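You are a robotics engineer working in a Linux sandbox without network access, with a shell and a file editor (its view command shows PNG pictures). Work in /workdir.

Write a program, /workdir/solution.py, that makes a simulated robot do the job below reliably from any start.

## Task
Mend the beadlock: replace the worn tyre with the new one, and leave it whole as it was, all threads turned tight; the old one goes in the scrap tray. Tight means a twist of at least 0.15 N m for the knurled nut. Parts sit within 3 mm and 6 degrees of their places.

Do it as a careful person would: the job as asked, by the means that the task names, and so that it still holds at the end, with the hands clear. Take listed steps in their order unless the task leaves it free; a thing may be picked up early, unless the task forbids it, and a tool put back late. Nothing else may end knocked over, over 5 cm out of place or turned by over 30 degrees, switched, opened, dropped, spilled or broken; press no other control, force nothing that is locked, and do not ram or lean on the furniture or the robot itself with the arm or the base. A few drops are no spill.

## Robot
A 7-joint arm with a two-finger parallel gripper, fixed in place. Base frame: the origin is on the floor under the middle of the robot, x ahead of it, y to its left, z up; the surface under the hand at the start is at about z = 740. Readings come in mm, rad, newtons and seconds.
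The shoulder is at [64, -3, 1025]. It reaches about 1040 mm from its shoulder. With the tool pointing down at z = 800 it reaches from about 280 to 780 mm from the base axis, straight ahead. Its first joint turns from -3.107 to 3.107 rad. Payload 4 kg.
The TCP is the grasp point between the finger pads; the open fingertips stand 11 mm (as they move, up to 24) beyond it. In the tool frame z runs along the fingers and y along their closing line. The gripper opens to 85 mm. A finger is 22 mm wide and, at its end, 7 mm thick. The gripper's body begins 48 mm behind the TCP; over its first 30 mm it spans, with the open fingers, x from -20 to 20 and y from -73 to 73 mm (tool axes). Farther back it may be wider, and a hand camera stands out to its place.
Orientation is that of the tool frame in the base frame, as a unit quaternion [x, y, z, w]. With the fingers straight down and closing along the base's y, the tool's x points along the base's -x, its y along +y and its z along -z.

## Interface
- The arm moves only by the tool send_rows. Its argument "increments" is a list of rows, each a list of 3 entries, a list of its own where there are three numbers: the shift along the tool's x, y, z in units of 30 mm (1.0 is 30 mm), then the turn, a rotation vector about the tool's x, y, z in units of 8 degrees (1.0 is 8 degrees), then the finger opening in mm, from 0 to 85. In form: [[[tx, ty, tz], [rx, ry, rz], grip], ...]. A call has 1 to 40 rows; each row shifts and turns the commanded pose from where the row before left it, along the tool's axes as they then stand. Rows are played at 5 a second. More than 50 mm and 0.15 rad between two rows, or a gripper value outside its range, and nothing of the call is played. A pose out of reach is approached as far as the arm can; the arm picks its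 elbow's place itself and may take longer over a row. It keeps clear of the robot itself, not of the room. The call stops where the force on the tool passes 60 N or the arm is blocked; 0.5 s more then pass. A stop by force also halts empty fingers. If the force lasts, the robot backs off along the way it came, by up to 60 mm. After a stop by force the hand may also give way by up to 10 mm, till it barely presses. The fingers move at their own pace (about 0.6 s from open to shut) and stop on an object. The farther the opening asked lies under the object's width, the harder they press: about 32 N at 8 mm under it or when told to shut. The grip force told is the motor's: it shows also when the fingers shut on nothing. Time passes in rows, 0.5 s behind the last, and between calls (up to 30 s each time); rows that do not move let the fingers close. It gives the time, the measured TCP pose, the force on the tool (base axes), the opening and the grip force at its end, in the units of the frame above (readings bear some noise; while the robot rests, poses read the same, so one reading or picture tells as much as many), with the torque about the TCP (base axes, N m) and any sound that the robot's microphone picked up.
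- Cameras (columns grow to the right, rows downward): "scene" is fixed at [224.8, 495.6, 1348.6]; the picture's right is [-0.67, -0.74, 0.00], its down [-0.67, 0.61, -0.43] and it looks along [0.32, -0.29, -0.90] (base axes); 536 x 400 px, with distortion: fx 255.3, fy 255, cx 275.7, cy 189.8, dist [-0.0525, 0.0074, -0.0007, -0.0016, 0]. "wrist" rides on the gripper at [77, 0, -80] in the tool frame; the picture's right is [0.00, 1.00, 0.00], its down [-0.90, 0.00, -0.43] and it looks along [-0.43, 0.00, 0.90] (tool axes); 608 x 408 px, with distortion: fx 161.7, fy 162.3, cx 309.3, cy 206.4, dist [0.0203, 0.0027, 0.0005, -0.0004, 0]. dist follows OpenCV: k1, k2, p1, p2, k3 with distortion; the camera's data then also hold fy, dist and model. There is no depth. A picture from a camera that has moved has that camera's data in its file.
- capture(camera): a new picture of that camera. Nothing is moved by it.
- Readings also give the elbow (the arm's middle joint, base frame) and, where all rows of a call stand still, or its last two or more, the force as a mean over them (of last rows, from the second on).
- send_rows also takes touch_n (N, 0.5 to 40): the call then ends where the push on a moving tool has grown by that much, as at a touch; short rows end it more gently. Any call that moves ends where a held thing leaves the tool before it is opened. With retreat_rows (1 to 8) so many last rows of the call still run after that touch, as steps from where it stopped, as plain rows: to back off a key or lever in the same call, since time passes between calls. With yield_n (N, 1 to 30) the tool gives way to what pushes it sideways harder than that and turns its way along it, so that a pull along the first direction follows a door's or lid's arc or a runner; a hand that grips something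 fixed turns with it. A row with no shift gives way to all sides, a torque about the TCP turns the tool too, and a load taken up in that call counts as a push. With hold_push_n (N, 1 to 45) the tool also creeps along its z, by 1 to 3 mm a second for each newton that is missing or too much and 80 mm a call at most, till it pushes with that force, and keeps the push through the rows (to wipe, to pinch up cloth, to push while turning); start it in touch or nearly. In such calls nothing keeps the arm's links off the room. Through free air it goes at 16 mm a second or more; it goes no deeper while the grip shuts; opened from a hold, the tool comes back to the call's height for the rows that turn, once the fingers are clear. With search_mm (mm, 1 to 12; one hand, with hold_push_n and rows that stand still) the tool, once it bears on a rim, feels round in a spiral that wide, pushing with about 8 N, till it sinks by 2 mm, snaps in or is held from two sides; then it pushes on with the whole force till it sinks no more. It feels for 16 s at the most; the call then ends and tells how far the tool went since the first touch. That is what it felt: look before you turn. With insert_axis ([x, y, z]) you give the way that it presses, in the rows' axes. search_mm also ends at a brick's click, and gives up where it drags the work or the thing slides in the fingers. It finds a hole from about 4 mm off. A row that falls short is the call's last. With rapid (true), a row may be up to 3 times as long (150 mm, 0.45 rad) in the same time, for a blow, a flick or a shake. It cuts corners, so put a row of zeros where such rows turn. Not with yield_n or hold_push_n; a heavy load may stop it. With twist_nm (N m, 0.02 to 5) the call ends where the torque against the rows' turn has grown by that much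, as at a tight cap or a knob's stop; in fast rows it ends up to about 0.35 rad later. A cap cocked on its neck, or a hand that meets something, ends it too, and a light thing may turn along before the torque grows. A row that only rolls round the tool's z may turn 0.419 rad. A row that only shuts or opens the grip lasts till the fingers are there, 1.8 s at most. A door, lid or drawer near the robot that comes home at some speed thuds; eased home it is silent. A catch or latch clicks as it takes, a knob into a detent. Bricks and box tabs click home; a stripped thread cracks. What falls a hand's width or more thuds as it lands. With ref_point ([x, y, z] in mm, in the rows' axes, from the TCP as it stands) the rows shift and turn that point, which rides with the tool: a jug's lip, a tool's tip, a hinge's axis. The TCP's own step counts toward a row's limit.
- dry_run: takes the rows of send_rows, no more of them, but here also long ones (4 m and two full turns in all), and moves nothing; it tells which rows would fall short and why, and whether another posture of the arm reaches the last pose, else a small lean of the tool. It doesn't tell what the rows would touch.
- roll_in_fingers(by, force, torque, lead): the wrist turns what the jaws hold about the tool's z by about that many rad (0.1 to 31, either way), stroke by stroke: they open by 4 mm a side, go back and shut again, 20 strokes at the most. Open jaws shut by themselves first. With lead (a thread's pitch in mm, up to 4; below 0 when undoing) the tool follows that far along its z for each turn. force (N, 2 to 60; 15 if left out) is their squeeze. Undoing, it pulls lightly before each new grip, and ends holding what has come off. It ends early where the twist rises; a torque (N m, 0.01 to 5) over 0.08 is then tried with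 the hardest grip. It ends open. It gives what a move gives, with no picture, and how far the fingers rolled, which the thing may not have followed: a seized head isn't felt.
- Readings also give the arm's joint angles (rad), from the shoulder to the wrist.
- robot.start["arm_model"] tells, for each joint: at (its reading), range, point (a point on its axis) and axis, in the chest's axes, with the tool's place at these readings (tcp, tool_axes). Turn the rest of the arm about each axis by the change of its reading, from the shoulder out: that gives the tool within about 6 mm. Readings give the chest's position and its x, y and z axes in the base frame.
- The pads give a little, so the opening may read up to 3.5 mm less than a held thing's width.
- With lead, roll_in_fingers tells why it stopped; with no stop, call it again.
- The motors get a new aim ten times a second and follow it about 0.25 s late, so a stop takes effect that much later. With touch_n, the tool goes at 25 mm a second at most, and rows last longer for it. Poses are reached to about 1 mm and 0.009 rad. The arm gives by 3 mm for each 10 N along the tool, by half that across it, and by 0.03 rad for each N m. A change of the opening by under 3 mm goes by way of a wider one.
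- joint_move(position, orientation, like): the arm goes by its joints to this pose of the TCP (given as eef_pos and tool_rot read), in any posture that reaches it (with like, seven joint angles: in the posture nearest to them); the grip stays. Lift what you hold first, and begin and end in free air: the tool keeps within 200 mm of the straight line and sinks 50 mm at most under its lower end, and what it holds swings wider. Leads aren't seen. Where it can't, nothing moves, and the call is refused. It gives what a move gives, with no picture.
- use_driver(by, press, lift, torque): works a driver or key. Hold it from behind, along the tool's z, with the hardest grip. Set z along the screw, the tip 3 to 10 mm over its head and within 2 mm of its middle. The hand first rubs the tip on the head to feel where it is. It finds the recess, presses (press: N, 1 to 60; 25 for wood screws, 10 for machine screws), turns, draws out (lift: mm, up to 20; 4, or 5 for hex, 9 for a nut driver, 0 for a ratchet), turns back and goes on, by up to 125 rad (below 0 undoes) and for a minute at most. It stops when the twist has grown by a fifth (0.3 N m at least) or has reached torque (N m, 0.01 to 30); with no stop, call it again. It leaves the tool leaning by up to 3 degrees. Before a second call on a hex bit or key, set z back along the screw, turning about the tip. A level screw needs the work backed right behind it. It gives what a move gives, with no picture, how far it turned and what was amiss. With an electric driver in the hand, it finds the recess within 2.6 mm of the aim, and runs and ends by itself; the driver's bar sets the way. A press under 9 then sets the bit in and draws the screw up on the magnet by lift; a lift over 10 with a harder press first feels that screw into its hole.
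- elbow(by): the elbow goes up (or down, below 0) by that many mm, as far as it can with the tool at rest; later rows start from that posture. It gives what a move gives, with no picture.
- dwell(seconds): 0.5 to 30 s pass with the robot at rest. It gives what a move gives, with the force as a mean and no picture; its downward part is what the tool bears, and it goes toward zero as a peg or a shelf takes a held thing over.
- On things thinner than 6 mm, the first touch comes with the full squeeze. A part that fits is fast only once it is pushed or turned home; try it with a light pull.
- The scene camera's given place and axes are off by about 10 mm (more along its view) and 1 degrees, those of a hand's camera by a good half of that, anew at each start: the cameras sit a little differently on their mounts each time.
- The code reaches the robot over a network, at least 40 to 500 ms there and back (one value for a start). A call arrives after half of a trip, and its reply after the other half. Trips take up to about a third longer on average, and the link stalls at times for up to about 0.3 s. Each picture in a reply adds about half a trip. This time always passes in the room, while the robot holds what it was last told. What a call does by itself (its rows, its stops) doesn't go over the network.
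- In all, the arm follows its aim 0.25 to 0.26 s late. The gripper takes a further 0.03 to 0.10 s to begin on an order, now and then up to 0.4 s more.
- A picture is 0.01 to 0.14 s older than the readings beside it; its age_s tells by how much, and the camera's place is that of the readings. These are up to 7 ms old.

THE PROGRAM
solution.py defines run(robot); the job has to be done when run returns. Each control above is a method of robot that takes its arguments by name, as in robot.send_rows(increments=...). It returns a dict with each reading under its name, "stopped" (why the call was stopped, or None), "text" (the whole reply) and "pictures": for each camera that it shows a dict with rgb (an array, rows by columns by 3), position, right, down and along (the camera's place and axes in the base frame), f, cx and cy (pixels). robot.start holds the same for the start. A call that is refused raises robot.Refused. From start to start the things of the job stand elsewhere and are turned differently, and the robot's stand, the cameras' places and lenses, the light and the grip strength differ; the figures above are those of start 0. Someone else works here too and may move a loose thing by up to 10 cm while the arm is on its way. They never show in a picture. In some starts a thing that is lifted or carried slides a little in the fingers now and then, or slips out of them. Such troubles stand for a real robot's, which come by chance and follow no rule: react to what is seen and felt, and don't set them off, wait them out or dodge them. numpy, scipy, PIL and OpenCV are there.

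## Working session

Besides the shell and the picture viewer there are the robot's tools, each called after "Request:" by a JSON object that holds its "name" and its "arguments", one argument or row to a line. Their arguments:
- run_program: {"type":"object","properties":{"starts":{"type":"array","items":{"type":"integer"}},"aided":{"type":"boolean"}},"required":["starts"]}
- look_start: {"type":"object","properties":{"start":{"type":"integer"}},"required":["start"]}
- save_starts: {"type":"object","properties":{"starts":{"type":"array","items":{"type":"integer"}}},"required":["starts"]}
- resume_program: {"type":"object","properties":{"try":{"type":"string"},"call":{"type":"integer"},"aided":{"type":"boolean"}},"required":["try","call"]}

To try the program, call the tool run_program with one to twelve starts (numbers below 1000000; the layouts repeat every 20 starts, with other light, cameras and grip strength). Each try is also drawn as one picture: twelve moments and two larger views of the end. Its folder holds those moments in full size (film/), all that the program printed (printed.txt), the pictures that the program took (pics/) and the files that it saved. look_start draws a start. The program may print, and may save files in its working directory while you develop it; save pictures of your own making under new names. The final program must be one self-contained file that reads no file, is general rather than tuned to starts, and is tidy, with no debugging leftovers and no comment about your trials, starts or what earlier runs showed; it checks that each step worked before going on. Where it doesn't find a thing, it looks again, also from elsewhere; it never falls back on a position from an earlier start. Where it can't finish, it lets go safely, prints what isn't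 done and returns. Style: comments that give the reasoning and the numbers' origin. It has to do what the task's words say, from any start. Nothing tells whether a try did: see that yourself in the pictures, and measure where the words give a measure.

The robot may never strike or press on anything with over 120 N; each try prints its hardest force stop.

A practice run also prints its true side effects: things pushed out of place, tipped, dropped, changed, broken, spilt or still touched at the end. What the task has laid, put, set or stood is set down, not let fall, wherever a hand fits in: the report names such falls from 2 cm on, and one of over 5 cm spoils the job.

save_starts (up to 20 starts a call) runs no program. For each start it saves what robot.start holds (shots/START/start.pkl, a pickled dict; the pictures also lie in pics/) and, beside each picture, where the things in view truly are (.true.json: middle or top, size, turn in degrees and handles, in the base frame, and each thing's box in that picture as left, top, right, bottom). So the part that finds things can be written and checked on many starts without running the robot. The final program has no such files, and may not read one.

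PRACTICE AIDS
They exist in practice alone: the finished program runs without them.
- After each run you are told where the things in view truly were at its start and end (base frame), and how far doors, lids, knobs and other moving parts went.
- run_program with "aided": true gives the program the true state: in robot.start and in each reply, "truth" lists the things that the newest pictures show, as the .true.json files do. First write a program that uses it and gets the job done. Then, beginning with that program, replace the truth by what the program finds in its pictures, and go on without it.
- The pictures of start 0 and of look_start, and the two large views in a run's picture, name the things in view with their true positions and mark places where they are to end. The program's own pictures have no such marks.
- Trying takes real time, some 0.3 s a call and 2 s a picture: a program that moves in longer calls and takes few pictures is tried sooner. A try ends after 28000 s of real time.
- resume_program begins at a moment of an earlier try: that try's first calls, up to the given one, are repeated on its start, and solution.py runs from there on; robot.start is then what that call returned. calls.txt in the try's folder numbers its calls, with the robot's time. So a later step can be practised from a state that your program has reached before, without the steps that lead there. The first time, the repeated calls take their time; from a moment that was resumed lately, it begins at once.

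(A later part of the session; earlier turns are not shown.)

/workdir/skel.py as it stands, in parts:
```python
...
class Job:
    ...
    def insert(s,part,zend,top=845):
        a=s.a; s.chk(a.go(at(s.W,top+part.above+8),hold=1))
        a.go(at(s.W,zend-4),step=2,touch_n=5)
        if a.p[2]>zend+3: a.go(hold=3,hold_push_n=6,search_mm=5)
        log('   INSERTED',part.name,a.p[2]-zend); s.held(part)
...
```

Request:
{"name": "run_program", "arguments": {
  "starts": [136,137,138,139,140,141,142,143,144,145,146,147],
  "aided": false
}}

```text
start 136: the program ran to its end; ended at 1248 s after 378 calls; force stops 0; side effects: none; picture: runs/072_start136/film.png
truly, at the start (base frame, mm): inner rim middle [280.0, 517.0, 772.0], turned 0.0 degrees; new tyre middle [152.0, 549.0, 762.0], turned 180.0 degrees; outer rim middle [280.0, 517.0, 806.0], turned 0.0 degrees; knurled nut middle [280.0, 517.0, 830.0], turned 0.0 degrees; hub cap middle [280.0, 517.0, 842.0], turned 0.0 degrees; worn tyre middle [280.0, 517.0, 785.0], turned 0.0 degrees; scrap tray top [458.0, 467.0, 744.0], turned 7.0 degrees; red fuse middle [-229.0, 609.0, 756.0], turned 0.0 degrees
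truly, at the end (base frame, mm): inner rim middle [280.0, 517.0, 772.0], turned 0.0 degrees; new tyre middle [280.0, 516.0, 785.0], turned 167.0 degrees; outer rim middle [280.0, 516.0, 806.0], turned 0.0 degrees; knurled nut middle [280.0, 517.0, 829.0], turned 39.0 degrees; hub cap middle [280.0, 517.0, 842.0], turned -24.0 degrees; worn tyre middle [461.0, 467.0, 766.0], turned -15.0 degrees; scrap tray top [458.0, 467.0, 744.0], turned 7.0 degrees; scrap tray middle [458.0, 467.0, 753.0], turned 7.0 degrees; leaflet middle [363.0, 831.0, 873.0], turned 2.0 degrees; sand ladder middle [670.0, 433.0, 752.0], turned 0.0 degrees
The nut bears a twist of 0.24 N m.
hub cap: it did not snap on; trying again
hub cap: it lies badly; laying it flat
The new tyre is on, the wheel is whole and tight, the worn tyre is in the tray.

start 137: the program ran to its end; ended at 793 s after 233 calls; force stops 0; side effects: none; picture: runs/072_start137/film.png
truly, at the start (base frame, mm): inner rim middle [280.0, 517.0, 772.0], turned 0.0 degrees; new tyre middle [141.0, 608.0, 762.0], turned -176.0 degrees; outer rim middle [280.0, 517.0, 806.0], turned 0.0 degrees; brass hub weight middle [280.0, 517.0, 820.0], turned 0.0 degrees; knurled nut middle [280.0, 517.0, 830.0], turned 0.0 degrees; hub cap middle [280.0, 517.0, 842.0], turned 0.0 degrees; worn tyre middle [280.0, 517.0, 785.0], turned 0.0 degrees; scrap tray top [483.0, 498.0, 744.0], turned -15.0 degrees; sand ladder middle [670.0, 371.0, 752.0], turned 0.0 degrees; ladder rest middle [670.0, 402.0, 745.0], turned 0.0 degrees; scrap tray middle [483.0, 498.0, 753.0], turned -15.0 degrees; sand ladder middle [670.0, 433.0, 752.0], turned 0.0 degrees; thumb nut middle [657.0, 497.0, 748.0], turned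 0.0 degrees; thumb nut middle [715.0, 497.0, 748.0], turned 0.0 degrees; green jerry can middle [644.0, 567.0, 764.0], turned -7.0 degrees
truly, at the end (base frame, mm): inner rim middle [280.0, 517.0, 772.0], turned 2.0 degrees; new tyre middle [281.0, 517.0, 785.0], turned 169.0 degrees; outer rim middle [280.0, 517.0, 806.0], turned 0.0 degrees; knurled nut middle [280.0, 517.0, 829.0], turned 131.0 degrees; hub cap middle [280.0, 517.0, 842.0], turned 0.0 degrees; worn tyre middle [483.0, 496.0, 766.0], turned -39.0 degrees; scrap tray top [483.0, 498.0, 744.0], turned -15.0 degrees; leaflet middle [434.0, 728.0, 873.0], turned -3.0 degrees; scrap tray middle [483.0, 498.0, 753.0], turned -15.0 degrees; thumb nut middle [657.0, 497.0, 748.0], turned 0.0 degrees
The nut bears a twist of 0.42 N m.
The new tyre is on, the wheel is whole and tight, the worn tyre is in the tray.

start 138: the program ran to its end; ended at 977 s after 317 calls; force stops 0; side effects: none; picture: runs/072_start138/film.png
truly, at the start (base frame, mm): inner rim middle [330.0, 467.0, 772.0], turned 0.0 degrees; new tyre middle [189.0, 484.0, 762.0], turned 116.0 degrees; outer rim middle [330.0, 467.0, 806.0], turned 0.0 degrees; knurled nut middle [330.0, 467.0, 830.0], turned 0.0 degrees; hub cap middle [330.0, 467.0, 842.0], turned 0.0 degrees; worn tyre middle [330.0, 467.0, 785.0], turned 0.0 degrees; scrap tray top [533.0, 436.0, 744.0], turned 31.0 degrees; scrap tray middle [533.0, 436.0, 753.0], turned 31.0 degrees; leaflet middle [389.0, 686.0, 873.0], turned 1.0 degrees
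truly, at the end (base frame, mm): inner rim middle [330.0, 467.0, 772.0], turned 1.0 degrees; new tyre middle [330.0, 466.0, 785.0], turned 100.0 degrees; outer rim middle [330.0, 467.0, 806.0], turned 1.0 degrees; knurled nut middle [330.0, 467.0, 829.0], turned 36.0 degrees; hub cap middle [330.0, 467.0, 842.0], turned 0.0 degrees; worn tyre middle [535.0, 438.0, 766.0], turned 18.0 degrees; scrap tray top [533.0, 436.0, 744.0], turned 31.0 degrees; leaflet middle [389.0, 686.0, 873.0], turned 1.0 degrees; scrap tray middle [533.0, 436.0, 753.0], turned 31.0 degrees; green jerry can middle [694.0, 517.0, 764.0], turned -7.0 degrees
The nut bears a twist of 0.39 N m.
The new tyre is on, the wheel is whole and tight, the worn tyre is in the tray.

start 139: the program ran to its end; ended at 956 s after 301 calls; force stops 0; side effects: none; picture: runs/072_start139/film.png
truly, at the start (base frame, mm): new tyre middle [58.0, 508.0, 762.0], turned 53.0 degrees; outer rim middle [280.0, 517.0, 806.0], turned 0.0 degrees; brass hub weight middle [280.0, 517.0, 820.0], turned 0.0 degrees; knurled nut middle [280.0, 517.0, 830.0], turned 0.0 degrees; hub cap middle [280.0, 517.0, 842.0], turned 0.0 degrees; worn tyre middle [280.0, 517.0, 785.0], turned 0.0 degrees; scrap tray top [462.0, 493.0, 744.0], turned -25.0 degrees
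truly, at the end (base frame, mm): inner rim middle [280.0, 517.0, 772.0], turned -2.0 degrees; new tyre middle [280.0, 516.0, 785.0], turned 29.0 degrees; outer rim middle [280.0, 517.0, 806.0], turned 0.0 degrees; knurled nut middle [280.0, 517.0, 829.0], turned 38.0 degrees; hub cap middle [280.0, 517.0, 842.0], turned 0.0 degrees; worn tyre middle [463.0, 493.0, 766.0], turned -55.0 degrees; scrap tray top [462.0, 494.0, 744.0], turned -25.0 degrees; scrap tray middle [462.0, 494.0, 753.0], turned -25.0 degrees; leaflet middle [377.0, 801.0, 873.0], turned 13.0 degrees; sand ladder middle [670.0, 433.0, 752.0], turned 0.0 degrees
The nut bears a twist of 0.25 N m.
The new tyre is on, the wheel is whole and tight, the worn tyre is in the tray.

start 140: the program ran to its end; ended at 808 s after 261 calls; force stops 0; side effects: none; picture: runs/072_start140/film.png
truly, at the start (base frame, mm): new tyre middle [197.0, 461.0, 762.0], turned 83.0 degrees; outer rim middle [330.0, 517.0, 806.0], turned 0.0 degrees; brass hub weight middle [330.0, 517.0, 820.0], turned 0.0 degrees; knurled nut middle [330.0, 517.0, 830.0], turned 0.0 degrees; hub cap middle [330.0, 517.0, 842.0], turned 0.0 degrees; worn tyre middle [330.0, 517.0, 785.0], turned 0.0 degrees; scrap tray top [503.0, 573.0, 744.0], turned 35.0 degrees
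truly, at the end (base frame, mm): inner rim middle [330.0, 517.0, 772.0], turned 0.0 degrees; new tyre middle [330.0, 516.0, 785.0], turned 72.0 degrees; outer rim middle [330.0, 517.0, 806.0], turned 1.0 degrees; knurled nut middle [330.0, 517.0, 829.0], turned 36.0 degrees; hub cap middle [330.0, 517.0, 842.0], turned 0.0 degrees; worn tyre middle [503.0, 572.0, 766.0], turned 10.0 degrees; scrap tray top [502.0, 573.0, 744.0], turned 35.0 degrees; scrap tray middle [502.0, 573.0, 753.0], turned 35.0 degrees; leaflet middle [407.0, 851.0, 873.0], turned 10.0 degrees; sand ladder middle [720.0, 433.0, 752.0], turned 0.0 degrees
The nut bears a twist of 0.38 N m.
The new tyre is on, the wheel is whole and tight, the worn tyre is in the tray.

start 141: the program ran to its end; ended at 893 s after 254 calls; force stops 0; side effects: none; picture: runs/072_start141/film.png
truly, at the start (base frame, mm): new tyre middle [455.0, -267.0, 762.0], turned 5.0 degrees; outer rim middle [417.0, -430.0, 806.0], turned -90.0 degrees; brass hub weight middle [417.0, -430.0, 820.0], turned -90.0 degrees; knurled nut middle [417.0, -430.0, 830.0], turned -90.0 degrees; hub cap middle [417.0, -430.0, 842.0], turned -90.0 degrees; worn tyre middle [417.0, -430.0, 785.0], turned -90.0 degrees; scrap tray top [474.0, -613.0, 744.0], turned -55.0 degrees; red fuse middle [509.0, 79.0, 756.0], turned -90.0 degrees; narrow terminal plug middle [565.0, 83.0, 758.0], turned -90.0 degrees; relay middle [619.0, 87.0, 761.0], turned -90.0 degrees; blue fuse middle [509.0, 155.0, 756.0], turned -90.0 degrees; wide terminal plug middle [565.0, 143.0, 758.0], turned -90.0 degrees; fuse holder middle [567.0, 117.0, 747.0], turned -90.0 degrees; radio module middle [619.0, 145.0, 754.0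], turned -90.0 degrees
truly, at the end (base frame, mm): inner rim middle [417.0, -430.0, 772.0], turned -90.0 degrees; new tyre middle [416.0, -430.0, 785.0], turned -11.0 degrees; outer rim middle [417.0, -429.0, 806.0], turned -90.0 degrees; knurled nut middle [417.0, -430.0, 829.0], turned -60.0 degrees; hub cap middle [417.0, -430.0, 842.0], turned -89.0 degrees; worn tyre middle [474.0, -615.0, 766.0], turned -57.0 degrees; scrap tray top [474.0, -613.0, 744.0], turned -55.0 degrees; scrap tray middle [474.0, -613.0, 753.0], turned -55.0 degrees; leaflet middle [705.0, -442.0, 873.0], turned -92.0 degrees; green jerry can middle [467.0, -794.0, 764.0], turned -97.0 degrees; thumb nut middle [397.0, -807.0, 748.0], turned -90.0 degrees; sand ladder middle [333.0, -820.0, 752.0], turned -90.0 degrees
The nut bears a twist of 0.45 N m.
The new tyre is on, the wheel is whole and tight, the worn tyre is in the tray.

start 142: the program ran to its end; ended at 759 s after 244 calls; force stops 0; side effects: none; picture: runs/072_start142/film.png
truly, at the start (base frame, mm): inner rim middle [230.0, 567.0, 772.0], turned 0.0 degrees; new tyre middle [136.0, 694.0, 762.0], turned -175.0 degrees; outer rim middle [230.0, 567.0, 806.0], turned 0.0 degrees; knurled nut middle [230.0, 567.0, 830.0], turned 0.0 degrees; hub cap middle [230.0, 567.0, 842.0], turned 0.0 degrees; worn tyre middle [230.0, 567.0, 785.0], turned 0.0 degrees; scrap tray top [398.0, 659.0, 744.0], turned 34.0 degrees
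truly, at the end (base frame, mm): inner rim middle [230.0, 567.0, 772.0], turned -1.0 degrees; new tyre middle [230.0, 566.0, 785.0], turned 176.0 degrees; outer rim middle [230.0, 566.0, 806.0], turned 0.0 degrees; knurled nut middle [230.0, 567.0, 829.0], turned 33.0 degrees; hub cap middle [230.0, 567.0, 842.0], turned -69.0 degrees; worn tyre middle [401.0, 661.0, 766.0], turned 2.0 degrees; scrap tray top [399.0, 659.0, 744.0], turned 34.0 degrees; scrap tray middle [399.0, 659.0, 753.0], turned 34.0 degrees; leaflet middle [336.0, 889.0, 873.0], turned 1.0 degrees; green jerry can middle [594.0, 617.0, 764.0], turned -7.0 degrees; thumb nut middle [607.0, 547.0, 748.0], turned 0.0 degrees
hub cap: it slipped out of the fingers; trying again
The nut bears a twist of 0.54 N m.
The new tyre is on, the wheel is whole and tight, the worn tyre is in the tray.

start 143: the program ran to its end; ended at 1012 s after 336 calls; force stops 0; side effects: none; picture: runs/072_start143/film.png
truly, at the start (base frame, mm): inner rim middle [417.0, -330.0, 772.0], turned -90.0 degrees; new tyre middle [472.0, -186.0, 762.0], turned -95.0 degrees; outer rim middle [417.0, -330.0, 806.0], turned -90.0 degrees; knurled nut middle [417.0, -330.0, 830.0], turned -90.0 degrees; hub cap middle [417.0, -330.0, 842.0], turned -90.0 degrees; worn tyre middle [417.0, -330.0, 785.0], turned -90.0 degrees; scrap tray top [359.0, -487.0, 744.0], turned -96.0 degrees; red fuse middle [509.0, 179.0, 756.0], turned -90.0 degrees; narrow terminal plug middle [565.0, 183.0, 758.0], turned -90.0 degrees; relay middle [619.0, 187.0, 761.0], turned -90.0 degrees
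truly, at the end (base frame, mm): inner rim middle [417.0, -330.0, 772.0], turned -87.0 degrees; new tyre middle [417.0, -330.0, 785.0], turned -114.0 degrees; outer rim middle [417.0, -330.0, 806.0], turned -94.0 degrees; knurled nut middle [417.0, -330.0, 829.0], turned -29.0 degrees; hub cap middle [417.0, -330.0, 842.0], turned -91.0 degrees; worn tyre middle [357.0, -489.0, 766.0], turned -103.0 degrees; scrap tray top [358.0, -487.0, 744.0], turned -96.0 degrees; scrap tray middle [358.0, -487.0, 753.0], turned -96.0 degrees; leaflet middle [745.0, -389.0, 873.0], turned -100.0 degrees; green jerry can middle [467.0, -694.0, 764.0], turned -97.0 degrees; thumb nut middle [397.0, -707.0, 748.0], turned -90.0 degrees
knurled nut: the jaws closed to 0 mm; trying again
The nut bears a twist of 0.33 N m.
The new tyre is on, the wheel is whole and tight, the worn tyre is in the tray.

start 144: the program ran to its end; ended at 788 s after 258 calls; force stops 0; side effects: none; picture: runs/072_start144/film.png
truly, at the start (base frame, mm): new tyre middle [180.0, 515.0, 762.0], turned 168.0 degrees; outer rim middle [330.0, 467.0, 806.0], turned 0.0 degrees; knurled nut middle [330.0, 467.0, 830.0], turned 0.0 degrees; hub cap middle [330.0, 467.0, 842.0], turned 0.0 degrees; worn tyre middle [330.0, 467.0, 785.0], turned 0.0 degrees; scrap tray top [486.0, 518.0, 744.0], turned 9.0 degrees
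truly, at the end (base frame, mm): inner rim middle [330.0, 467.0, 772.0], turned -3.0 degrees; new tyre middle [330.0, 466.0, 785.0], turned 151.0 degrees; outer rim middle [330.0, 467.0, 806.0], turned 0.0 degrees; knurled nut middle [330.0, 467.0, 829.0], turned 48.0 degrees; hub cap middle [330.0, 467.0, 842.0], turned 12.0 degrees; worn tyre middle [488.0, 517.0, 766.0], turned -15.0 degrees; scrap tray top [486.0, 518.0, 744.0], turned 9.0 degrees; scrap tray middle [486.0, 518.0, 753.0], turned 9.0 degrees; leaflet middle [385.0, 761.0, 873.0], turned 7.0 degrees; green jerry can middle [694.0, 517.0, 764.0], turned -7.0 degrees
The nut bears a twist of 0.38 N m.
hub cap: the jaws closed to 0 mm; trying again
The new tyre is on, the wheel is whole and tight, the worn tyre is in the tray.

start 145: the program ran to its end; ended at 1192 s after 465 calls; force stops 0; side effects: none; picture: runs/072_start145/film.png
truly, at the start (base frame, mm): inner rim middle [430.0, 517.0, 772.0], turned 0.0 degrees; new tyre middle [278.0, 477.0, 762.0], turned 26.0 degrees; outer rim middle [430.0, 517.0, 806.0], turned 0.0 degrees; knurled nut middle [430.0, 517.0, 830.0], turned 0.0 degrees; hub cap middle [430.0, 517.0, 842.0], turned 0.0 degrees; worn tyre middle [430.0, 517.0, 785.0], turned 0.0 degrees; scrap tray top [594.0, 423.0, 744.0], turned 5.0 degrees
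truly, at the end (base frame, mm): inner rim middle [430.0, 517.0, 772.0], turned -1.0 degrees; new tyre middle [430.0, 517.0, 785.0], turned 16.0 degrees; outer rim middle [430.0, 517.0, 806.0], turned 1.0 degrees; knurled nut middle [430.0, 517.0, 829.0], turned 43.0 degrees; hub cap middle [440.0, 514.0, 843.0], turned -27.0 degrees; worn tyre middle [595.0, 422.0, 766.0], turned -11.0 degrees; scrap tray top [595.0, 423.0, 744.0], turned 5.0 degrees; scrap tray middle [595.0, 423.0, 753.0], turned 5.0 degrees; leaflet middle [475.0, 791.0, 873.0], turned -3.0 degrees; green jerry can middle [794.0, 567.0, 764.0], turned -7.0 degrees; thumb nut middle [807.0, 497.0, 748.0], turned 0.0 degrees; sand ladder middle [820.0, 433.0, 752.0], turned 0.0 degrees; ladder rest middle [820.0, 402.0, 745.0], turned 0.0 degrees; sand ladder middle [820.0, 371.0, 752.0], turned 0.0 degrees
knurled nut: it slipped out of the fingers; trying again
The nut bears a twist of 0.54 N m.
hub cap: it did not snap on; trying again
hub cap: it lies badly; laying it flat
hub cap: it stuck on the way up; trying again
hub cap: it lies badly; laying it flat
hub cap: it stuck on the way up; trying again
hub cap: it lies badly; laying it flat
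hub cap: it stuck on the way up; trying again
hub cap: it lies badly; laying it flat
hub cap: it stuck on the way up; trying again
hub cap: it lies badly; laying it flat
hub cap: it stuck on the way up; trying again
hub cap: it lies badly; laying it flat
hub cap: it stuck on the way up; trying again
hub cap: it lies badly; laying it flat
hub cap: it stuck on the way up; trying again
Stopped: the hub cap failed time and again.  Not done: put on the hub cap.

start 146: the program ran to its end; ended at 887 s after 300 calls; force stops 0; side effects: none; picture: runs/072_start146/film.png
truly, at the start (base frame, mm): inner rim middle [330.0, 467.0, 772.0], turned 0.0 degrees; new tyre middle [201.0, 462.0, 762.0], turned 179.0 degrees; outer rim middle [330.0, 467.0, 806.0], turned 0.0 degrees; knurled nut middle [330.0, 467.0, 830.0], turned 0.0 degrees; hub cap middle [330.0, 467.0, 842.0], turned 0.0 degrees; worn tyre middle [330.0, 467.0, 785.0], turned 0.0 degrees; scrap tray top [526.0, 480.0, 744.0], turned 14.0 degrees
truly, at the end (base frame, mm): inner rim middle [330.0, 467.0, 772.0], turned 1.0 degrees; new tyre middle [330.0, 467.0, 785.0], turned 166.0 degrees; outer rim middle [330.0, 467.0, 806.0], turned 0.0 degrees; knurled nut middle [330.0, 467.0, 829.0], turned 31.0 degrees; hub cap middle [330.0, 467.0, 842.0], turned 0.0 degrees; worn tyre middle [527.0, 479.0, 766.0], turned -11.0 degrees; scrap tray top [526.0, 480.0, 744.0], turned 14.0 degrees; leaflet middle [391.0, 701.0, 873.0], turned -6.0 degrees; scrap tray middle [526.0, 480.0, 753.0], turned 14.0 degrees; green jerry can middle [694.0, 517.0, 764.0], turned -7.0 degrees
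The nut bears a twist of 0.33 N m.
The new tyre is on, the wheel is whole and tight, the worn tyre is in the tray.

start 147: the program ran to its end; ended at 902 s after 301 calls; force stops 0; side effects: none; picture: runs/072_start147/film.png
truly, at the start (base frame, mm): inner rim middle [330.0, 567.0, 772.0], turned 0.0 degrees; new tyre middle [119.0, 613.0, 762.0], turned 69.0 degrees; outer rim middle [330.0, 567.0, 806.0], turned 0.0 degrees; knurled nut middle [330.0, 567.0, 830.0], turned 0.0 degrees; hub cap middle [330.0, 567.0, 842.0], turned 0.0 degrees; worn tyre middle [330.0, 567.0, 785.0], turned 0.0 degrees; scrap tray top [527.0, 577.0, 744.0], turned 13.0 degrees
truly, at the end (base frame, mm): inner rim middle [330.0, 567.0, 772.0], turned 2.0 degrees; new tyre middle [330.0, 566.0, 785.0], turned 49.0 degrees; outer rim middle [330.0, 567.0, 806.0], turned 0.0 degrees; knurled nut middle [330.0, 567.0, 829.0], turned 32.0 degrees; hub cap middle [330.0, 567.0, 842.0], turned 0.0 degrees; worn tyre middle [527.0, 577.0, 766.0], turned -18.0 degrees; scrap tray top [527.0, 577.0, 744.0], turned 13.0 degrees; scrap tray middle [527.0, 577.0, 753.0], turned 13.0 degrees; leaflet middle [336.0, 837.0, 873.0], turned -4.0 degrees; green jerry can middle [694.0, 617.0, 764.0], turned -7.0 degrees; thumb nut middle [707.0, 547.0, 748.0], turned 0.0 degrees; sand ladder middle [720.0, 483.0, 752.0], turned 0.0 degrees
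The nut bears a twist of 0.31 N m.
The new tyre is on, the wheel is whole and tight, the worn tyre is in the tray.
```

```bash
cd /workdir && cmp solution.py old/final_v3.py && echo same; cat mk.sh; cat lg.sh; ls runs/072_start145 runs/072_start145/pics | head -120; wc -l runs/072_start145/calls.txt
```

```text
same
#!/bin/bash
cd /workdir
case "$1" in
 final) cat src/[a-d]_*.py > solution.py;;
 "") cat src/[a-d]_*.py src/z_dev.py > solution.py;;
 *) cat src/[a-d]_*.py src/y_$1.py src/z_dev.py > solution.py;;
esac
python3 -m py_compile solution.py; wc -l solution.py
#!/bin/bash
# lg.sh dir pattern after
sed 's/; the commanded pose now lies.*//; s/the force on the tool changed by as much as was asked/TOUCH/; s/; the commanded pose is now the measured one//' runs/$1/log.txt | grep -A${3:-10} -m1 -- "$2" | sed 's/  */ /g; s/\.0,/,/g; s/\.0]/]/g' | cut -c1-${4:-210}
runs/072_start145:
calls.txt
film
film.png
pics
printed.txt
solution.py

runs/072_start145/pics:
000_scene.json
000_scene.png
000_wrist.json
000_wrist.png
001_scene.json
001_scene.png
004_wrist.json
004_wrist.png
007_wrist.json
007_wrist.png
009_wrist.json
009_wrist.png
012_wrist.json
012_wrist.png
014_wrist.json
014_wrist.png
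017_wrist.json
017_wrist.png
020_wrist.json
020_wrist.png
030_wrist.json
030_wrist.png
041_wrist.json
041_wrist.png
057_wrist.json
057_wrist.png
067_wrist.json
067_wrist.png
076_wrist.json
076_wrist.png
086_wrist.json
086_wrist.png
094_wrist.json
094_wrist.png
097_wrist.json
097_wrist.png
106_wrist.json
106_wrist.png
113_wrist.json
113_wrist.png
128_wrist.json
128_wrist.png
139_wrist.json
139_wrist.png
142_wrist.json
142_wrist.png
144_wrist.json
144_wrist.png
150_wrist.json
150_wrist.png
165_wrist.json
165_wrist.png
167_wrist.json
167_wrist.png
183_wrist.json
183_wrist.png
185_wrist.json
185_wrist.png
201_wrist.json
201_wrist.png
204_wrist.json
204_wrist.png
215_wrist.json
215_wrist.png
217_wrist.json
217_wrist.png
219_wrist.json
219_wrist.png
222_wrist.json
222_wrist.png
225_wrist.json
225_wrist.png
227_wrist.json
227_wrist.png
229_wrist.json
229_wrist.png
231_wrist.json
231_wrist.png
266_wrist.json
266_wrist.png
268_wrist.json
268_wrist.png
270_wrist.json
270_wrist.png
292_wrist.json
292_wrist.png
294_wrist.json
294_wrist.png
296_wrist.json
296_wrist.png
298_wrist.json
298_wrist.png
302_wrist.json
302_wrist.png
304_wrist.json
304_wrist.png
306_wrist.json
306_wrist.png
308_wrist.json
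308_wrist.png
322_wrist.json
322_wrist.png
324_wrist.json
324_wrist.png
327_wrist.json
327_wrist.png
329_wrist.json
329_wrist.png
332_wrist.json
332_wrist.png
334_wrist.json
465 runs/072_start145/calls.txt
```

View /workdir/runs/072_start145/film.png

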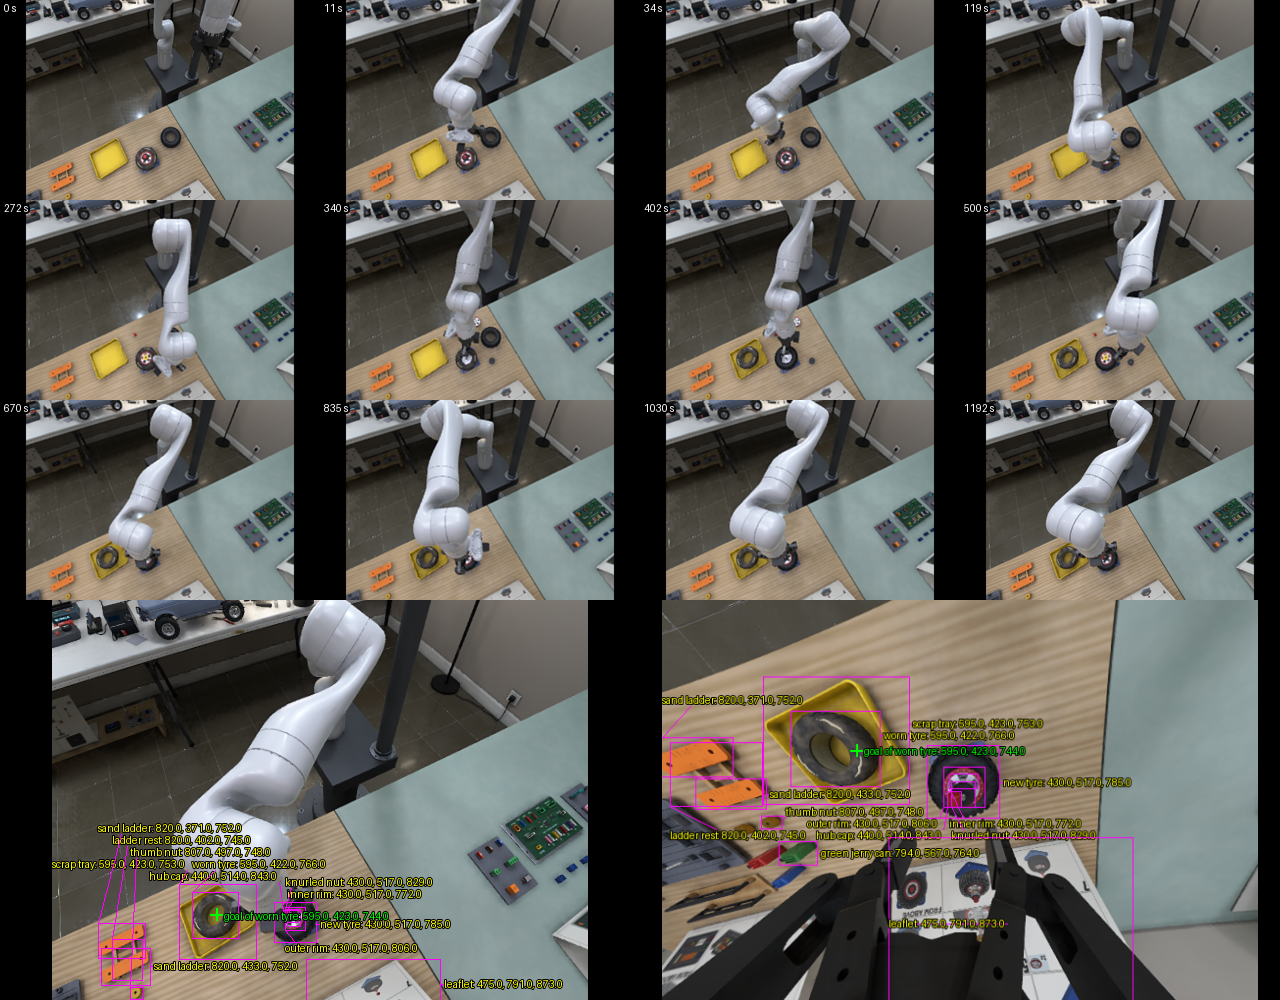

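```bash
cd /workdir && sed -n 262,345p runs/072_start145/calls.txt | cut -c1-260; cat src/z_dev.py; cat crop.py | head -30; cat tile.py | head -30
```

```text
262 817.5 s send_rows
263 818.5 s send_rows
264 818.6 s capture
265 822.1 s send_rows
266 822.1 s capture
267 825.6 s send_rows
268 825.7 s capture
269 829.1 s send_rows
270 829.2 s capture
271 834.7 s send_rows
272 836.1 s send_rows
273 836.2 s capture
274 839.6 s send_rows
275 839.7 s capture
276 843.2 s send_rows
277 843.3 s capture
278 846.5 s send_rows
279 846.6 s capture
280 850.6 s send_rows
281 851.8 s send_rows
282 853.1 s send_rows
283 855.6 s send_rows
284 861.8 s send_rows
285 863.3 s send_rows
286 864.3 s send_rows
287 866.1 s send_rows
288 867.3 s send_rows
289 868.1 s joint_move
290 869.0 s send_rows
291 870.8 s send_rows
292 871.8 s send_rows
293 871.8 s capture
294 875.3 s send_rows
295 875.4 s capture
296 878.9 s send_rows
297 878.9 s capture
298 882.4 s send_rows
299 882.5 s capture
300 887.9 s send_rows
301 889.3 s send_rows
302 889.4 s capture
303 892.9 s send_rows
304 893.0 s capture
305 896.4 s send_rows
306 896.5 s capture
307 900.0 s send_rows
308 900.1 s capture
309 904.2 s send_rows
310 905.5 s send_rows
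311 906.3 s send_rows
312 908.7 s send_rows
313 914.9 s send_rows
314 916.4 s send_rows
315 917.4 s send_rows
316 919.2 s send_rows
317 920.4 s send_rows
318 921.2 s joint_move
319 922.2 s send_rows
320 924.0 s send_rows
321 925.0 s send_rows
322 925.1 s capture
323 928.5 s send_rows
324 928.6 s capture
325 932.1 s send_rows
326 932.2 s capture
327 935.6 s send_rows
328 935.7 s capture
329 941.2 s send_rows
330 942.6 s send_rows
331 942.7 s capture
332 946.2 s send_rows
333 946.3 s capture
334 949.7 s send_rows
335 949.8 s capture
336 953.3 s send_rows
337 953.4 s capture
338 958.0 s send_rows
339 959.2 s send_rows
340 960.5 s send_rows
341 963.0 s send_rows
342 969.1 s send_rows
343 970.6 s send_rows
344 971.6 s send_rows
345 973.4 s send_rows


# ======================= development wrapper (never in the final file) =======================
import pickle, time, traceback
np.set_printoptions(precision=1, suppress=True, linewidth=200)
LOG = open('log.txt', 'w')
def log(*a): print(*a, file=LOG, flush=True)
SKIP = ('t:','eef_pos','tool_rot','wrist_force','torque','grip_width','grasp_force','joint angles','elbow','chest','joints allow','mean force')
SHORT = {'hub cap':'cap','knurled nut':'nut','brass hub weight':'wgt','outer rim':'rim','inner rim':'inn','new tyre':'new','worn tyre':'worn','scrap tray':'tray'}
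ALIAS = {'brass weight':'brass hub weight'}
class Spy:
    def __init__(s, robot):
        s.r = robot; s.start = robot.start; s.Refused = robot.Refused; s.n = 0; s.job = None; s.truth = {}
    def __getattr__(s, name):
        def call(**kw):
            rows = name == 'send_rows' and 'DROPPER' in globals() and DROPPER.mode and s.job.arm.load and DROPPER.rows(s.job, kw['increments'])
            if rows: kw = dict(increments=rows)
            o = getattr(s.r, name)(**kw); s.n += 1
            if rows: o['stopped'] = 'dropped on purpose'
            if name == 'capture':
                cam = kw['camera']; pic = dict(o['pictures'][cam]); a = s.job.arm; tr = o.get('truth') or []
                pic.update(p=a.position.copy(), R=a.axes.copy(), w=a.width, truth=tr, load=a.load and a.load.name, offset=s.job.eye.offset, error=s.job.eye.error, wood=s.job.eye.wood)
                pickle.dump(pic, open('p%03d.pkl' % s.n, 'wb'))
                s.truth = {t['name']: t for t in tr if 'centre' in t}
                log(s.n, 'PIC', ' '.join('%s%s y%s t%s' % (SHORT[k], str([int(x) for x in t['centre']]).replace(' ',''), int(t['yaw']), t.get('tilt')) for k, t in s.truth.items() if k in SHORT))
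            elif 'eef_pos' in o:
                arg = {k: v for k, v in kw.items() if k not in ('increments','like','orientation','position')}
                if 'increments' in kw: arg = '%dr g%.0f %s' % (len(kw['increments']), kw['increments'][-1][2], ' '.join('%s=%s' % x for x in arg.items()))
                R = Rotation.from_quat(o['tool_rot']).as_matrix()
                ex = ' / '.join(l for l in o['text'].split('\n') if not l.startswith(SKIP))
                ex = ex.split('; the commanded pose')[0].replace('the force on the tool changed by as much as was asked', 'TOUCH')
                log(s.n, 't%.0f' % o['t'], name[:4], arg or '', '->', '%.1f %.1f %.1f' % tuple(o['eef_pos']), 'y%.2f' % np.arctan2(R[1,0], R[0,0]), 'F %.1f %.1f %.1f' % tuple(o.get('mean force', o['wrist_force'])), 'w%.1f' % o['grip_width'], 'j3 %.1f j7 %.1f' % (o['joint angles'][2], o['joint angles'][6]) if abs(o['joint angles'][2]) > 0.15 or name == 'elbow' else '', ex)
            return o
        return call
def brief(x):
    if isinstance(x, Part): return x.name
    if isinstance(x, View): return 'view'
    if isinstance(x, (float, np.floating)): return '%.2f' % x
    if isinstance(x, Place) and x.axis[2] < 1: return '(%.1f,%.1f;%.1f tilt %.0f az %.0f)' % (x[0][0], x[0][1], x[1], np.degrees(np.arccos(x.axis[2])), np.degrees(np.arctan2(x.axis[1], x.axis[0])))
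    if type(x) is tuple: return ' '.join(map(brief, x))
    if isinstance(x, (Place, Tray)): return '(%.1f,%.1f;%.1f)' % (x[0][0], x[0][1], x[1])
    if isinstance(x, np.ndarray) and x.size < 7: return str(x)
    if x is None or isinstance(x, (bool, int, str, np.bool_)): return str(x)
    return '.'
def traced(f, name, before=False):
    def g(*a, **k):
        if before: log('>>', name, *[brief(x) for x in a[1:]])
        t = time.process_time(); r = f(*a, **k); t = time.process_time() - t
        if not before: log('    ', name, *[b for b in map(brief, a) if b not in ('.', 'view')], '=', brief(r), '(%.1fs)' % t if t > 1 else '')
        return r
    return g
for _n in ('find_part', 'level_on_spindle', 'find_tray', 'find_fallen', 'hollow'): globals()[_n] = traced(globals()[_n], _n)
for _c, _n in ((Bench,'best_yaw'),(Bench,'free_spot'),(Bench,'still_free'),(Job,'set_down'),(Job,'examine'),(Job,'push_over'),(Eye,'learn')): setattr(_c, _n, traced(getattr(_c, _n), _n))
for _n in ('take_off','scrap','put_on','turn_over'): setattr(Job, _n, traced(getattr(Job, _n), _n, True))
_share = View.share
def _share2(s, colour, *a):
    r = _share(s, colour, *a)
    if colour == 'blue': log('     blue share %.2f' % r)
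    return r
View.share = _share2
_print = print
def print(*a, **k):
    if 'file' in k or 'DROPPER' not in globals() or 'again' not in a[0] or 'Stop' in a[0]: _print(*a, **k)
    if 'file' not in k: log('!!', *a)
_init = Job.__init__
def _job_init(s, robot): robot.job = s; _init(s, robot)
Job.__init__ = _job_init
_survey = Job.survey
def _survey2(s):
    _survey(s); b = s.bench
    pickle.dump(dict(bare=b.bare, leaflet=b.leaflet, axis=b.axis, top=b.heights(None)), open('bench.pk', 'wb'))
Job.survey = _survey2
_set_down = Job.set_down; HELD = False
def _set_down2(s, place, yaw, over):
    a = s.arm
    if 'truth' in a.robot.start and HELD:
        v = s.eye.look(); h = s.held_place(); t = a.robot.truth.get(ALIAS.get(a.load.name, a.load.name))
        f = fit_outline(v, a.load, h.xy, h.base); T = tool_axes(a.yaw)[:2, :2]
        if t: log('     HELD', a.load.name, 'true', (np.array(t['centre'][:2]) - h.xy) @ T, 'dz %.1f' % (t['centre'][2] - h.base - (11 if a.load == RIM else height(a.load) / 2)), 'tilt', t.get('tilt'), 'seen', (f.xy - h.xy) @ T, '%.2f %.2f' % f[1:])
    return _set_down(s, place, yaw, over)
Job.set_down = _set_down2
_run = run
def run(robot):
    try: _run(Spy(robot))
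    except Exception: print(traceback.format_exc()[-600:])
import pickle,cv2,numpy as np,sys
# crop.py dir ncol size scale name:x:y ...
d,nc,sz,s=sys.argv[1],int(sys.argv[2]),int(sys.argv[3]),float(sys.argv[4])
L=[]
for a in sys.argv[5:]:
    n,x,y=a.split(':');x=int(x)-sz//2;y=int(y)-sz//2
    im=pickle.load(open(f'{d}/{n}.pkl','rb'))['rgb'][...,::-1]
    im=cv2.copyMakeBorder(im,200,200,200,200,0)[y+200:y+200+sz,x+200:x+200+sz]
    im=(255*(im/255.)**0.75).astype(np.uint8)
    im=cv2.resize(im,None,fx=s,fy=s,interpolation=cv2.INTER_CUBIC); cv2.putText(im,n,(3,14),0,.5,(0,255,0),1); L.append(im)
while len(L)%nc: L.append(np.zeros_like(L[0]))
cv2.imwrite('v/t.png',np.vstack([np.hstack(L[i:i+nc]) for i in range(0,len(L),nc)]))
import sys,cv2,numpy as np,pickle
# tile.py out ncol scale [x0,y0,x1,y1] files...
out,nc,sc,box=sys.argv[1],int(sys.argv[2]),float(sys.argv[3]),sys.argv[4]
L=[]
for f in sys.argv[5:]:
    im=pickle.load(open(f,'rb'))['rgb'][...,::-1] if f.endswith('pkl') else cv2.imread(f)
    if box!='-':
        x0,y0,x1,y1=map(int,box.split(',')); im=im[y0:y1,x0:x1]
    im=cv2.resize(im,None,fx=sc,fy=sc,interpolation=cv2.INTER_CUBIC)
    cv2.putText(im,'/'.join(f.split('/')[-2:])[-34:],(3,14),0,0.45,(0,255,0),1)
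    L.append(im)
h=max(i.shape[0] for i in L);w=max(i.shape[1] for i in L)
L=[cv2.copyMakeBorder(i,0,h-i.shape[0],0,w-i.shape[1],0) for i in L]
while len(L)%nc: L.append(np.zeros_like(L[0]))
cv2.imwrite(out,np.vstack([np.hstack(L[i:i+nc]) for i in range(0,len(L),nc)]))
```

```bash
cd /workdir && for r in 072_start136 071_start127 071_start129 072_start144; do echo == $r; ls runs/$r/pics | grep wrist.png | tail -32 | tr '\n' ' '; echo; wc -l runs/$r/calls.txt; done; nproc
```

```text
== 072_start136
116_wrist.png 131_wrist.png 143_wrist.png 145_wrist.png 147_wrist.png 153_wrist.png 168_wrist.png 171_wrist.png 188_wrist.png 190_wrist.png 206_wrist.png 208_wrist.png 319_wrist.png 321_wrist.png 341_wrist.png 343_wrist.png 345_wrist.png 348_wrist.png 351_wrist.png 353_wrist.png 355_wrist.png 357_wrist.png 368_wrist.png 381_wrist.png 383_wrist.png 385_wrist.png 387_wrist.png 390_wrist.png 393_wrist.png 395_wrist.png 397_wrist.png 415_wrist.png 
378 runs/072_start136/calls.txt
== 071_start127
020_wrist.png 030_wrist.png 041_wrist.png 057_wrist.png 067_wrist.png 076_wrist.png 086_wrist.png 094_wrist.png 104_wrist.png 111_wrist.png 126_wrist.png 137_wrist.png 140_wrist.png 142_wrist.png 148_wrist.png 163_wrist.png 165_wrist.png 181_wrist.png 183_wrist.png 199_wrist.png 202_wrist.png 311_wrist.png 313_wrist.png 334_wrist.png 336_wrist.png 338_wrist.png 340_wrist.png 343_wrist.png 346_wrist.png 348_wrist.png 350_wrist.png 367_wrist.png 
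337 runs/071_start127/calls.txt
== 071_start129
156_wrist.png 162_wrist.png 177_wrist.png 188_wrist.png 191_wrist.png 193_wrist.png 206_wrist.png 208_wrist.png 211_wrist.png 213_wrist.png 216_wrist.png 218_wrist.png 220_wrist.png 222_wrist.png 230_wrist.png 245_wrist.png 247_wrist.png 262_wrist.png 265_wrist.png 280_wrist.png 282_wrist.png 392_wrist.png 394_wrist.png 414_wrist.png 416_wrist.png 418_wrist.png 420_wrist.png 424_wrist.png 426_wrist.png 428_wrist.png 430_wrist.png 447_wrist.png 
413 runs/071_start129/calls.txt
== 072_start144
019_wrist.png 029_wrist.png 040_wrist.png 056_wrist.png 066_wrist.png 075_wrist.png 085_wrist.png 093_wrist.png 103_wrist.png 110_wrist.png 125_wrist.png 136_wrist.png 139_wrist.png 141_wrist.png 147_wrist.png 162_wrist.png 164_wrist.png 180_wrist.png 182_wrist.png 198_wrist.png 200_wrist.png 237_wrist.png 239_wrist.png 250_wrist.png 252_wrist.png 255_wrist.png 257_wrist.png 260_wrist.png 262_wrist.png 264_wrist.png 266_wrist.png 284_wrist.png 
258 runs/072_start144/calls.txt
2
```

```bash
cd /workdir && sed -n 205,262p runs/072_start145/calls.txt | tr '\n' ';'; echo; P=runs/072_start145/pics; python3 tile.py v/t.png 4 1.6 210,100,410,320 $P/266_wrist.png $P/268_wrist.png $P/270_wrist.png $P/292_wrist.png runs/072_start136/pics/319_wrist.png runs/072_start136/pics/321_wrist.png runs/072_start136/pics/341_wrist.png runs/072_start136/pics/351_wrist.png runs/071_start127/pics/311_wrist.png runs/071_start127/pics/313_wrist.png runs/071_start127/pics/334_wrist.png runs/071_start127/pics/343_wrist.png; ls $P | grep wrist.png | tr '\n' ' '
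```

```text
205 516.9 s send_rows;206 516.9 s capture;207 520.4 s send_rows;208 520.5 s capture;209 528.1 s send_rows;210 533.5 s send_rows;211 535.1 s send_rows;212 537.5 s send_rows;213 539.1 s send_rows;214 540.9 s send_rows;215 542.3 s send_rows;216 544.5 s send_rows;217 545.7 s send_rows;218 549.2 s send_rows;219 609.3 s roll_in_fingers;220 610.6 s send_rows;221 670.5 s roll_in_fingers;222 671.8 s send_rows;223 748.6 s roll_in_fingers;224 753.2 s send_rows;225 754.8 s send_rows;226 756.6 s send_rows;227 758.4 s send_rows;228 760.2 s send_rows;229 762.0 s send_rows;230 763.8 s send_rows;231 765.6 s send_rows;232 767.0 s send_rows;233 768.3 s elbow;234 769.5 s send_rows;235 770.7 s send_rows;236 771.6 s send_rows;237 772.5 s joint_move;238 774.8 s send_rows;239 774.9 s capture;240 777.0 s send_rows;241 777.1 s capture;242 778.7 s send_rows;243 778.8 s capture;244 780.3 s send_rows;245 781.9 s send_rows;246 784.3 s send_rows;247 785.9 s send_rows;248 787.7 s send_rows;249 789.1 s send_rows;250 791.1 s send_rows;251 792.3 s send_rows;252 794.3 s send_rows;253 804.3 s send_rows;254 806.8 s send_rows;255 807.5 s send_rows;256 809.8 s send_rows;257 810.6 s send_rows;258 812.0 s send_rows;259 813.4 s send_rows;260 814.3 s joint_move;261 815.1 s send_rows;262 817.5 s send_rows;
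000_wrist.png 004_wrist.png 007_wrist.png 009_wrist.png 012_wrist.png 014_wrist.png 017_wrist.png 020_wrist.png 030_wrist.png 041_wrist.png 057_wrist.png 067_wrist.png 076_wrist.png 086_wrist.png 094_wrist.png 097_wrist.png 106_wrist.png 113_wrist.png 128_wrist.png 139_wrist.png 142_wrist.png 144_wrist.png 150_wrist.png 165_wrist.png 167_wrist.png 183_wrist.png 185_wrist.png 201_wrist.png 204_wrist.png 215_wrist.png 217_wrist.png 219_wrist.png 222_wrist.png 225_wrist.png 227_wrist.png 229_wrist.png 231_wrist.png 266_wrist.png 268_wrist.png 270_wrist.png 292_wrist.png 294_wrist.png 296_wrist.png 298_wrist.png 302_wrist.png 304_wrist.png 306_wrist.png 308_wrist.png 322_wrist.png 324_wrist.png 327_wrist.png 329_wrist.png 332_wrist.png 334_wrist.png 336_wrist.png 338_wrist.png 352_wrist.png 355_wrist.png 357_wrist.png 359_wrist.png 362_wrist.png 364_wrist.png 366_wrist.png 368_wrist.png 383_wrist.png 385_wrist.png 387_wrist.png 389_wrist.png 392_wrist.png 394_wrist.png 396_wrist.png 398_wrist.png 413_wrist.png 415_wrist.png 417_wrist.png 419_wrist.png 422_wrist.png 424_wrist.png 426_wrist.png 428_wrist.png 443_wrist.png 445_wrist.png 447_wrist.png 449_wrist.png 452_wrist.png 454_wrist.png 456_wrist.png 458_wrist.png 472_wrist.png 475_wrist.png 477_wrist.png 479_wrist.png 482_wrist.png 484_wrist.png 486_wrist.png 488_wrist.png 
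```

View /workdir/v/t.png

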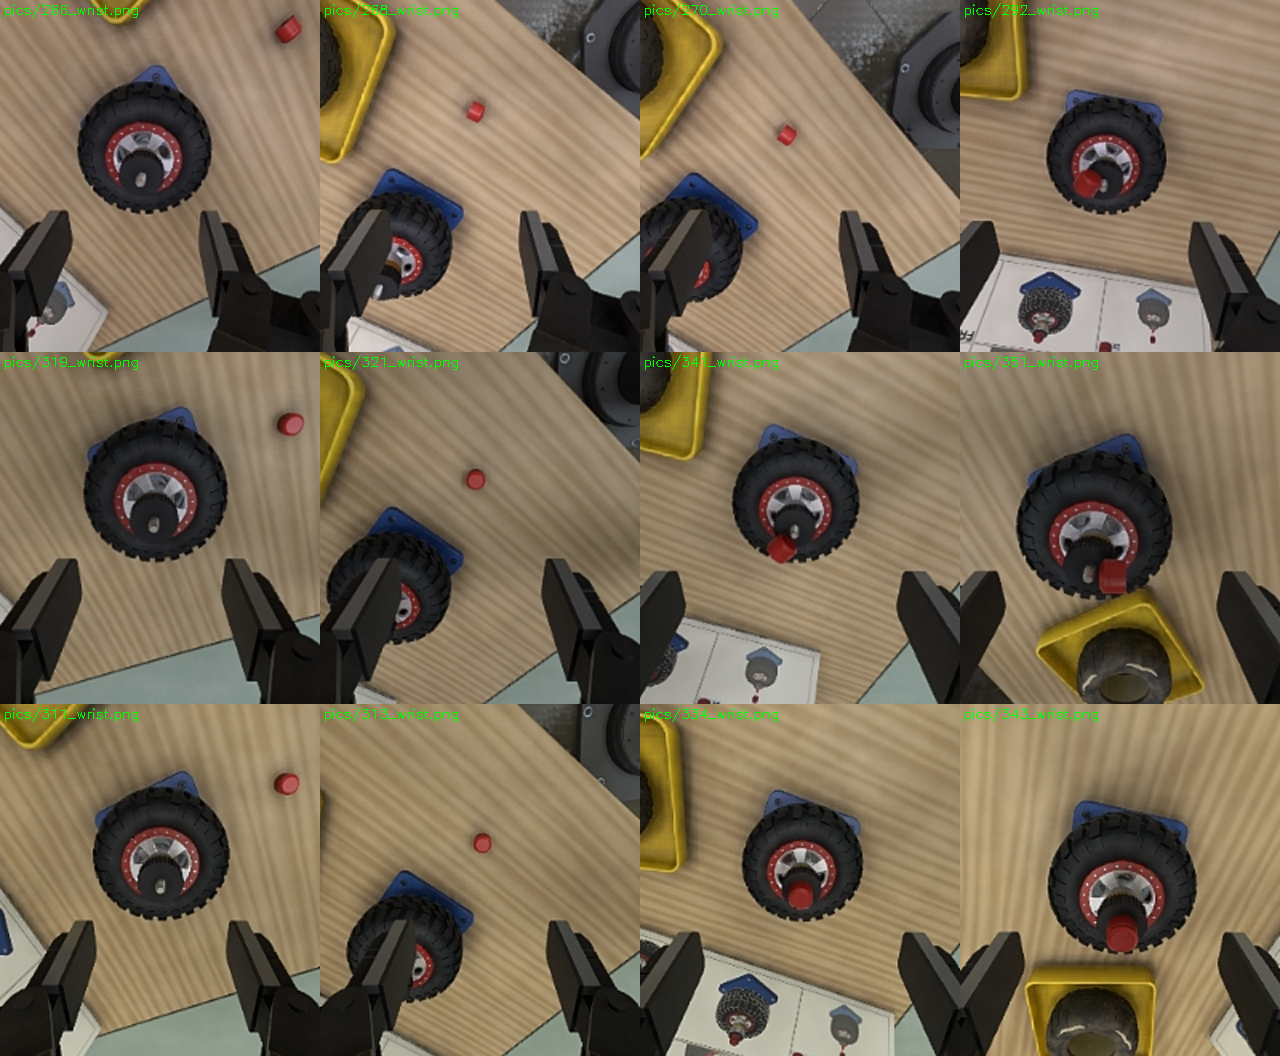

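```bash
cd /workdir && cat > /tmp/capz.py <<'EOF'
import sys, json, cv2, numpy as np, glob
sys.path.insert(0,'/workdir')
# crop around the reddest small blob
def crop(f, xy=None):
    im=cv2.imread(f); b,g,r=[im[...,k].astype(float) for k in range(3)]
    m=((r>1.9*g)&(r>70)).astype(np.uint8)
    n,lab,st,c=cv2.connectedComponentsWithStats(m)
    best=None
    for k in range(1,n):
        x,y,w,h,a=st[k]
        if 40<a<450 and a>0.55*w*h and 0.6<w/h<1.6:
            if best is None or a>st[best][4]: best=k
    if best is None: return np.zeros((200,200,3),np.uint8)
    x,y=c[best].astype(int)
    im=cv2.copyMakeBorder(im,30,30,30,30,0)[y+10:y+50,x+10:x+50]
    im=cv2.resize(im,None,fx=5,fy=5,interpolation=cv2.INTER_CUBIC)
    cv2.putText(im,f.split('/')[1][-3:]+'/'+f.split('/')[-1][:3],(3,14),0,.5,(0,255,0),1)
    return im
L=[crop('runs/072_start145/pics/%s_wrist.png'%n) for n in '030 041 057 067 076 086 094 097 106 113 128 139 142 144 150 165 167 183 185 201 204 215 217 219 222 225 231 266 268 270'.split()]
while len(L)%6: L.append(np.zeros_like(L[0]))
cv2.imwrite('v/t.png',np.vstack([np.hstack(L[i:i+6]) for i in range(0,len(L),6)]))
EOF
python3 /tmp/capz.py; ls src; cat src/y_*.py | head -120; sed -n 236,292p runs/072_start136/calls.txt | tail -20 | tr '\n' ';'; grep -n capture runs/072_start136/calls.txt | tail -22 | tr '\n' ';'
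```

```text
a_head.py
b_vision.py
c_arm.py
d_job.py
x_exp1.py
x_exp10.py
x_exp11.py
x_exp12.py
x_exp13.py
x_exp14.py
x_exp15.py
x_exp16.py
x_exp17.py
x_exp18.py
x_exp2.py
x_exp3.py
x_exp4.py
x_exp5.py
x_exp6.py
x_exp7.py
x_exp8.py
x_exp9.py
y_drop.py
y_flip.py
z_dev.py


# ---- development only: let go of the held part at a random moment of a carry, to practise recovery
import random
DROP_P = 0.6
class Dropper:
    mode = None; done = set()
    def rows(s, job, rows):
        arm = job.arm; moving = [i for i, r in enumerate(rows) if np.linalg.norm(r[0]) > 0.01]
        if not moving: return None
        d = arm.axes @ np.array(rows[0][0]); flat = abs(d[2]) < 0.5 * np.linalg.norm(d)
        if s.mode == 'lift':
            s.left -= len(moving)
            if s.left >= 0 and not flat: return None
            k = max(0, min(len(moving) - 1, s.left + len(moving))) if not flat else 0
        else:
            if not flat: return None
            f = random.random() ** 1.5
            k = int(len(moving) * (f if gap(arm.position, job.bench.axis) < 60 else 0.999 - f))
        g = arm.load_width + 10; still = [[0, 0, 0], [0, 0, 0]]
        out = rows[:k + 3][-34:] if k < 31 else rows[:34]; k = min(k, len(out) - 1)
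        out = [[a, b, g if i >= k else h] for i, (a, b, h) in enumerate(out)] + [still + [g]] * 2 + [still + [0.0]] * 4
        log('     DROP', s.mode, k); s.mode = None
        return out
DROPPER = Dropper()
_attempt0, _lift0 = Job.attempt, Job.lift
def _attempt1(s, step, part):
    if s.bench and not DROPPER.done: random.seed(int(s.bench.axis[0] * 1e6)); DROPPER.done.add(0)
    DROPPER.want = random.random() < DROP_P; DROPPER.mode = None
    return _attempt0(s, step, part)
def _lift1(s):
    if DROPPER.want:
        DROPPER.want = False; DROPPER.mode = 'lift' if random.random() < 0.25 else 'travel'; DROPPER.left = random.randint(1, 11)
    return _lift0(s)
Job.attempt, Job.lift = _attempt1, _lift1

# ---- development only: park the nut and the rim upside down, to practise turning them over
_take_off0, _put_on0 = Job.take_off, Job.put_on
def _take_off1(s, part):
    if part not in (NUT, RIM) or s.setbacks: return _take_off0(s, part)
    s.grasp(part, s.find_flat(part))
    if part == NUT: s.unscrew()
    s.turn_over(); s.look()
def _put_on1(s, part):
    s.astray = s.astray or part == RIM
    return _put_on0(s, part)
Job.take_off, Job.put_on = _take_off1, _put_on1
273 997.6 s send_rows;274 999.2 s send_rows;275 1001.8 s send_rows;276 1003.7 s send_rows;277 1005.6 s send_rows;278 1009.0 s elbow;279 1010.6 s send_rows;280 1012.5 s send_rows;281 1013.7 s send_rows;282 1015.1 s joint_move;283 1017.9 s send_rows;284 1018.4 s capture;285 1021.0 s send_rows;286 1021.5 s capture;287 1023.6 s send_rows;288 1025.8 s send_rows;289 1028.6 s send_rows;290 1030.6 s send_rows;291 1032.8 s send_rows;292 1034.8 s send_rows;180:180 562.6 s capture;182:182 566.9 s capture;284:284 1018.4 s capture;286:286 1021.5 s capture;306:306 1059.3 s capture;308:308 1064.1 s capture;310:310 1068.6 s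 capture;312:312 1073.2 s capture;315:315 1081.8 s capture;317:317 1086.5 s capture;319:319 1091.0 s capture;321:321 1095.2 s capture;331:331 1128.3 s capture;344:344 1159.9 s capture;346:346 1164.5 s capture;348:348 1169.1 s capture;350:350 1173.8 s capture;353:353 1183.5 s capture;355:355 1187.9 s capture;357:357 1192.6 s capture;359:359 1197.2 s capture;377:377 1245.8 s capture;
```

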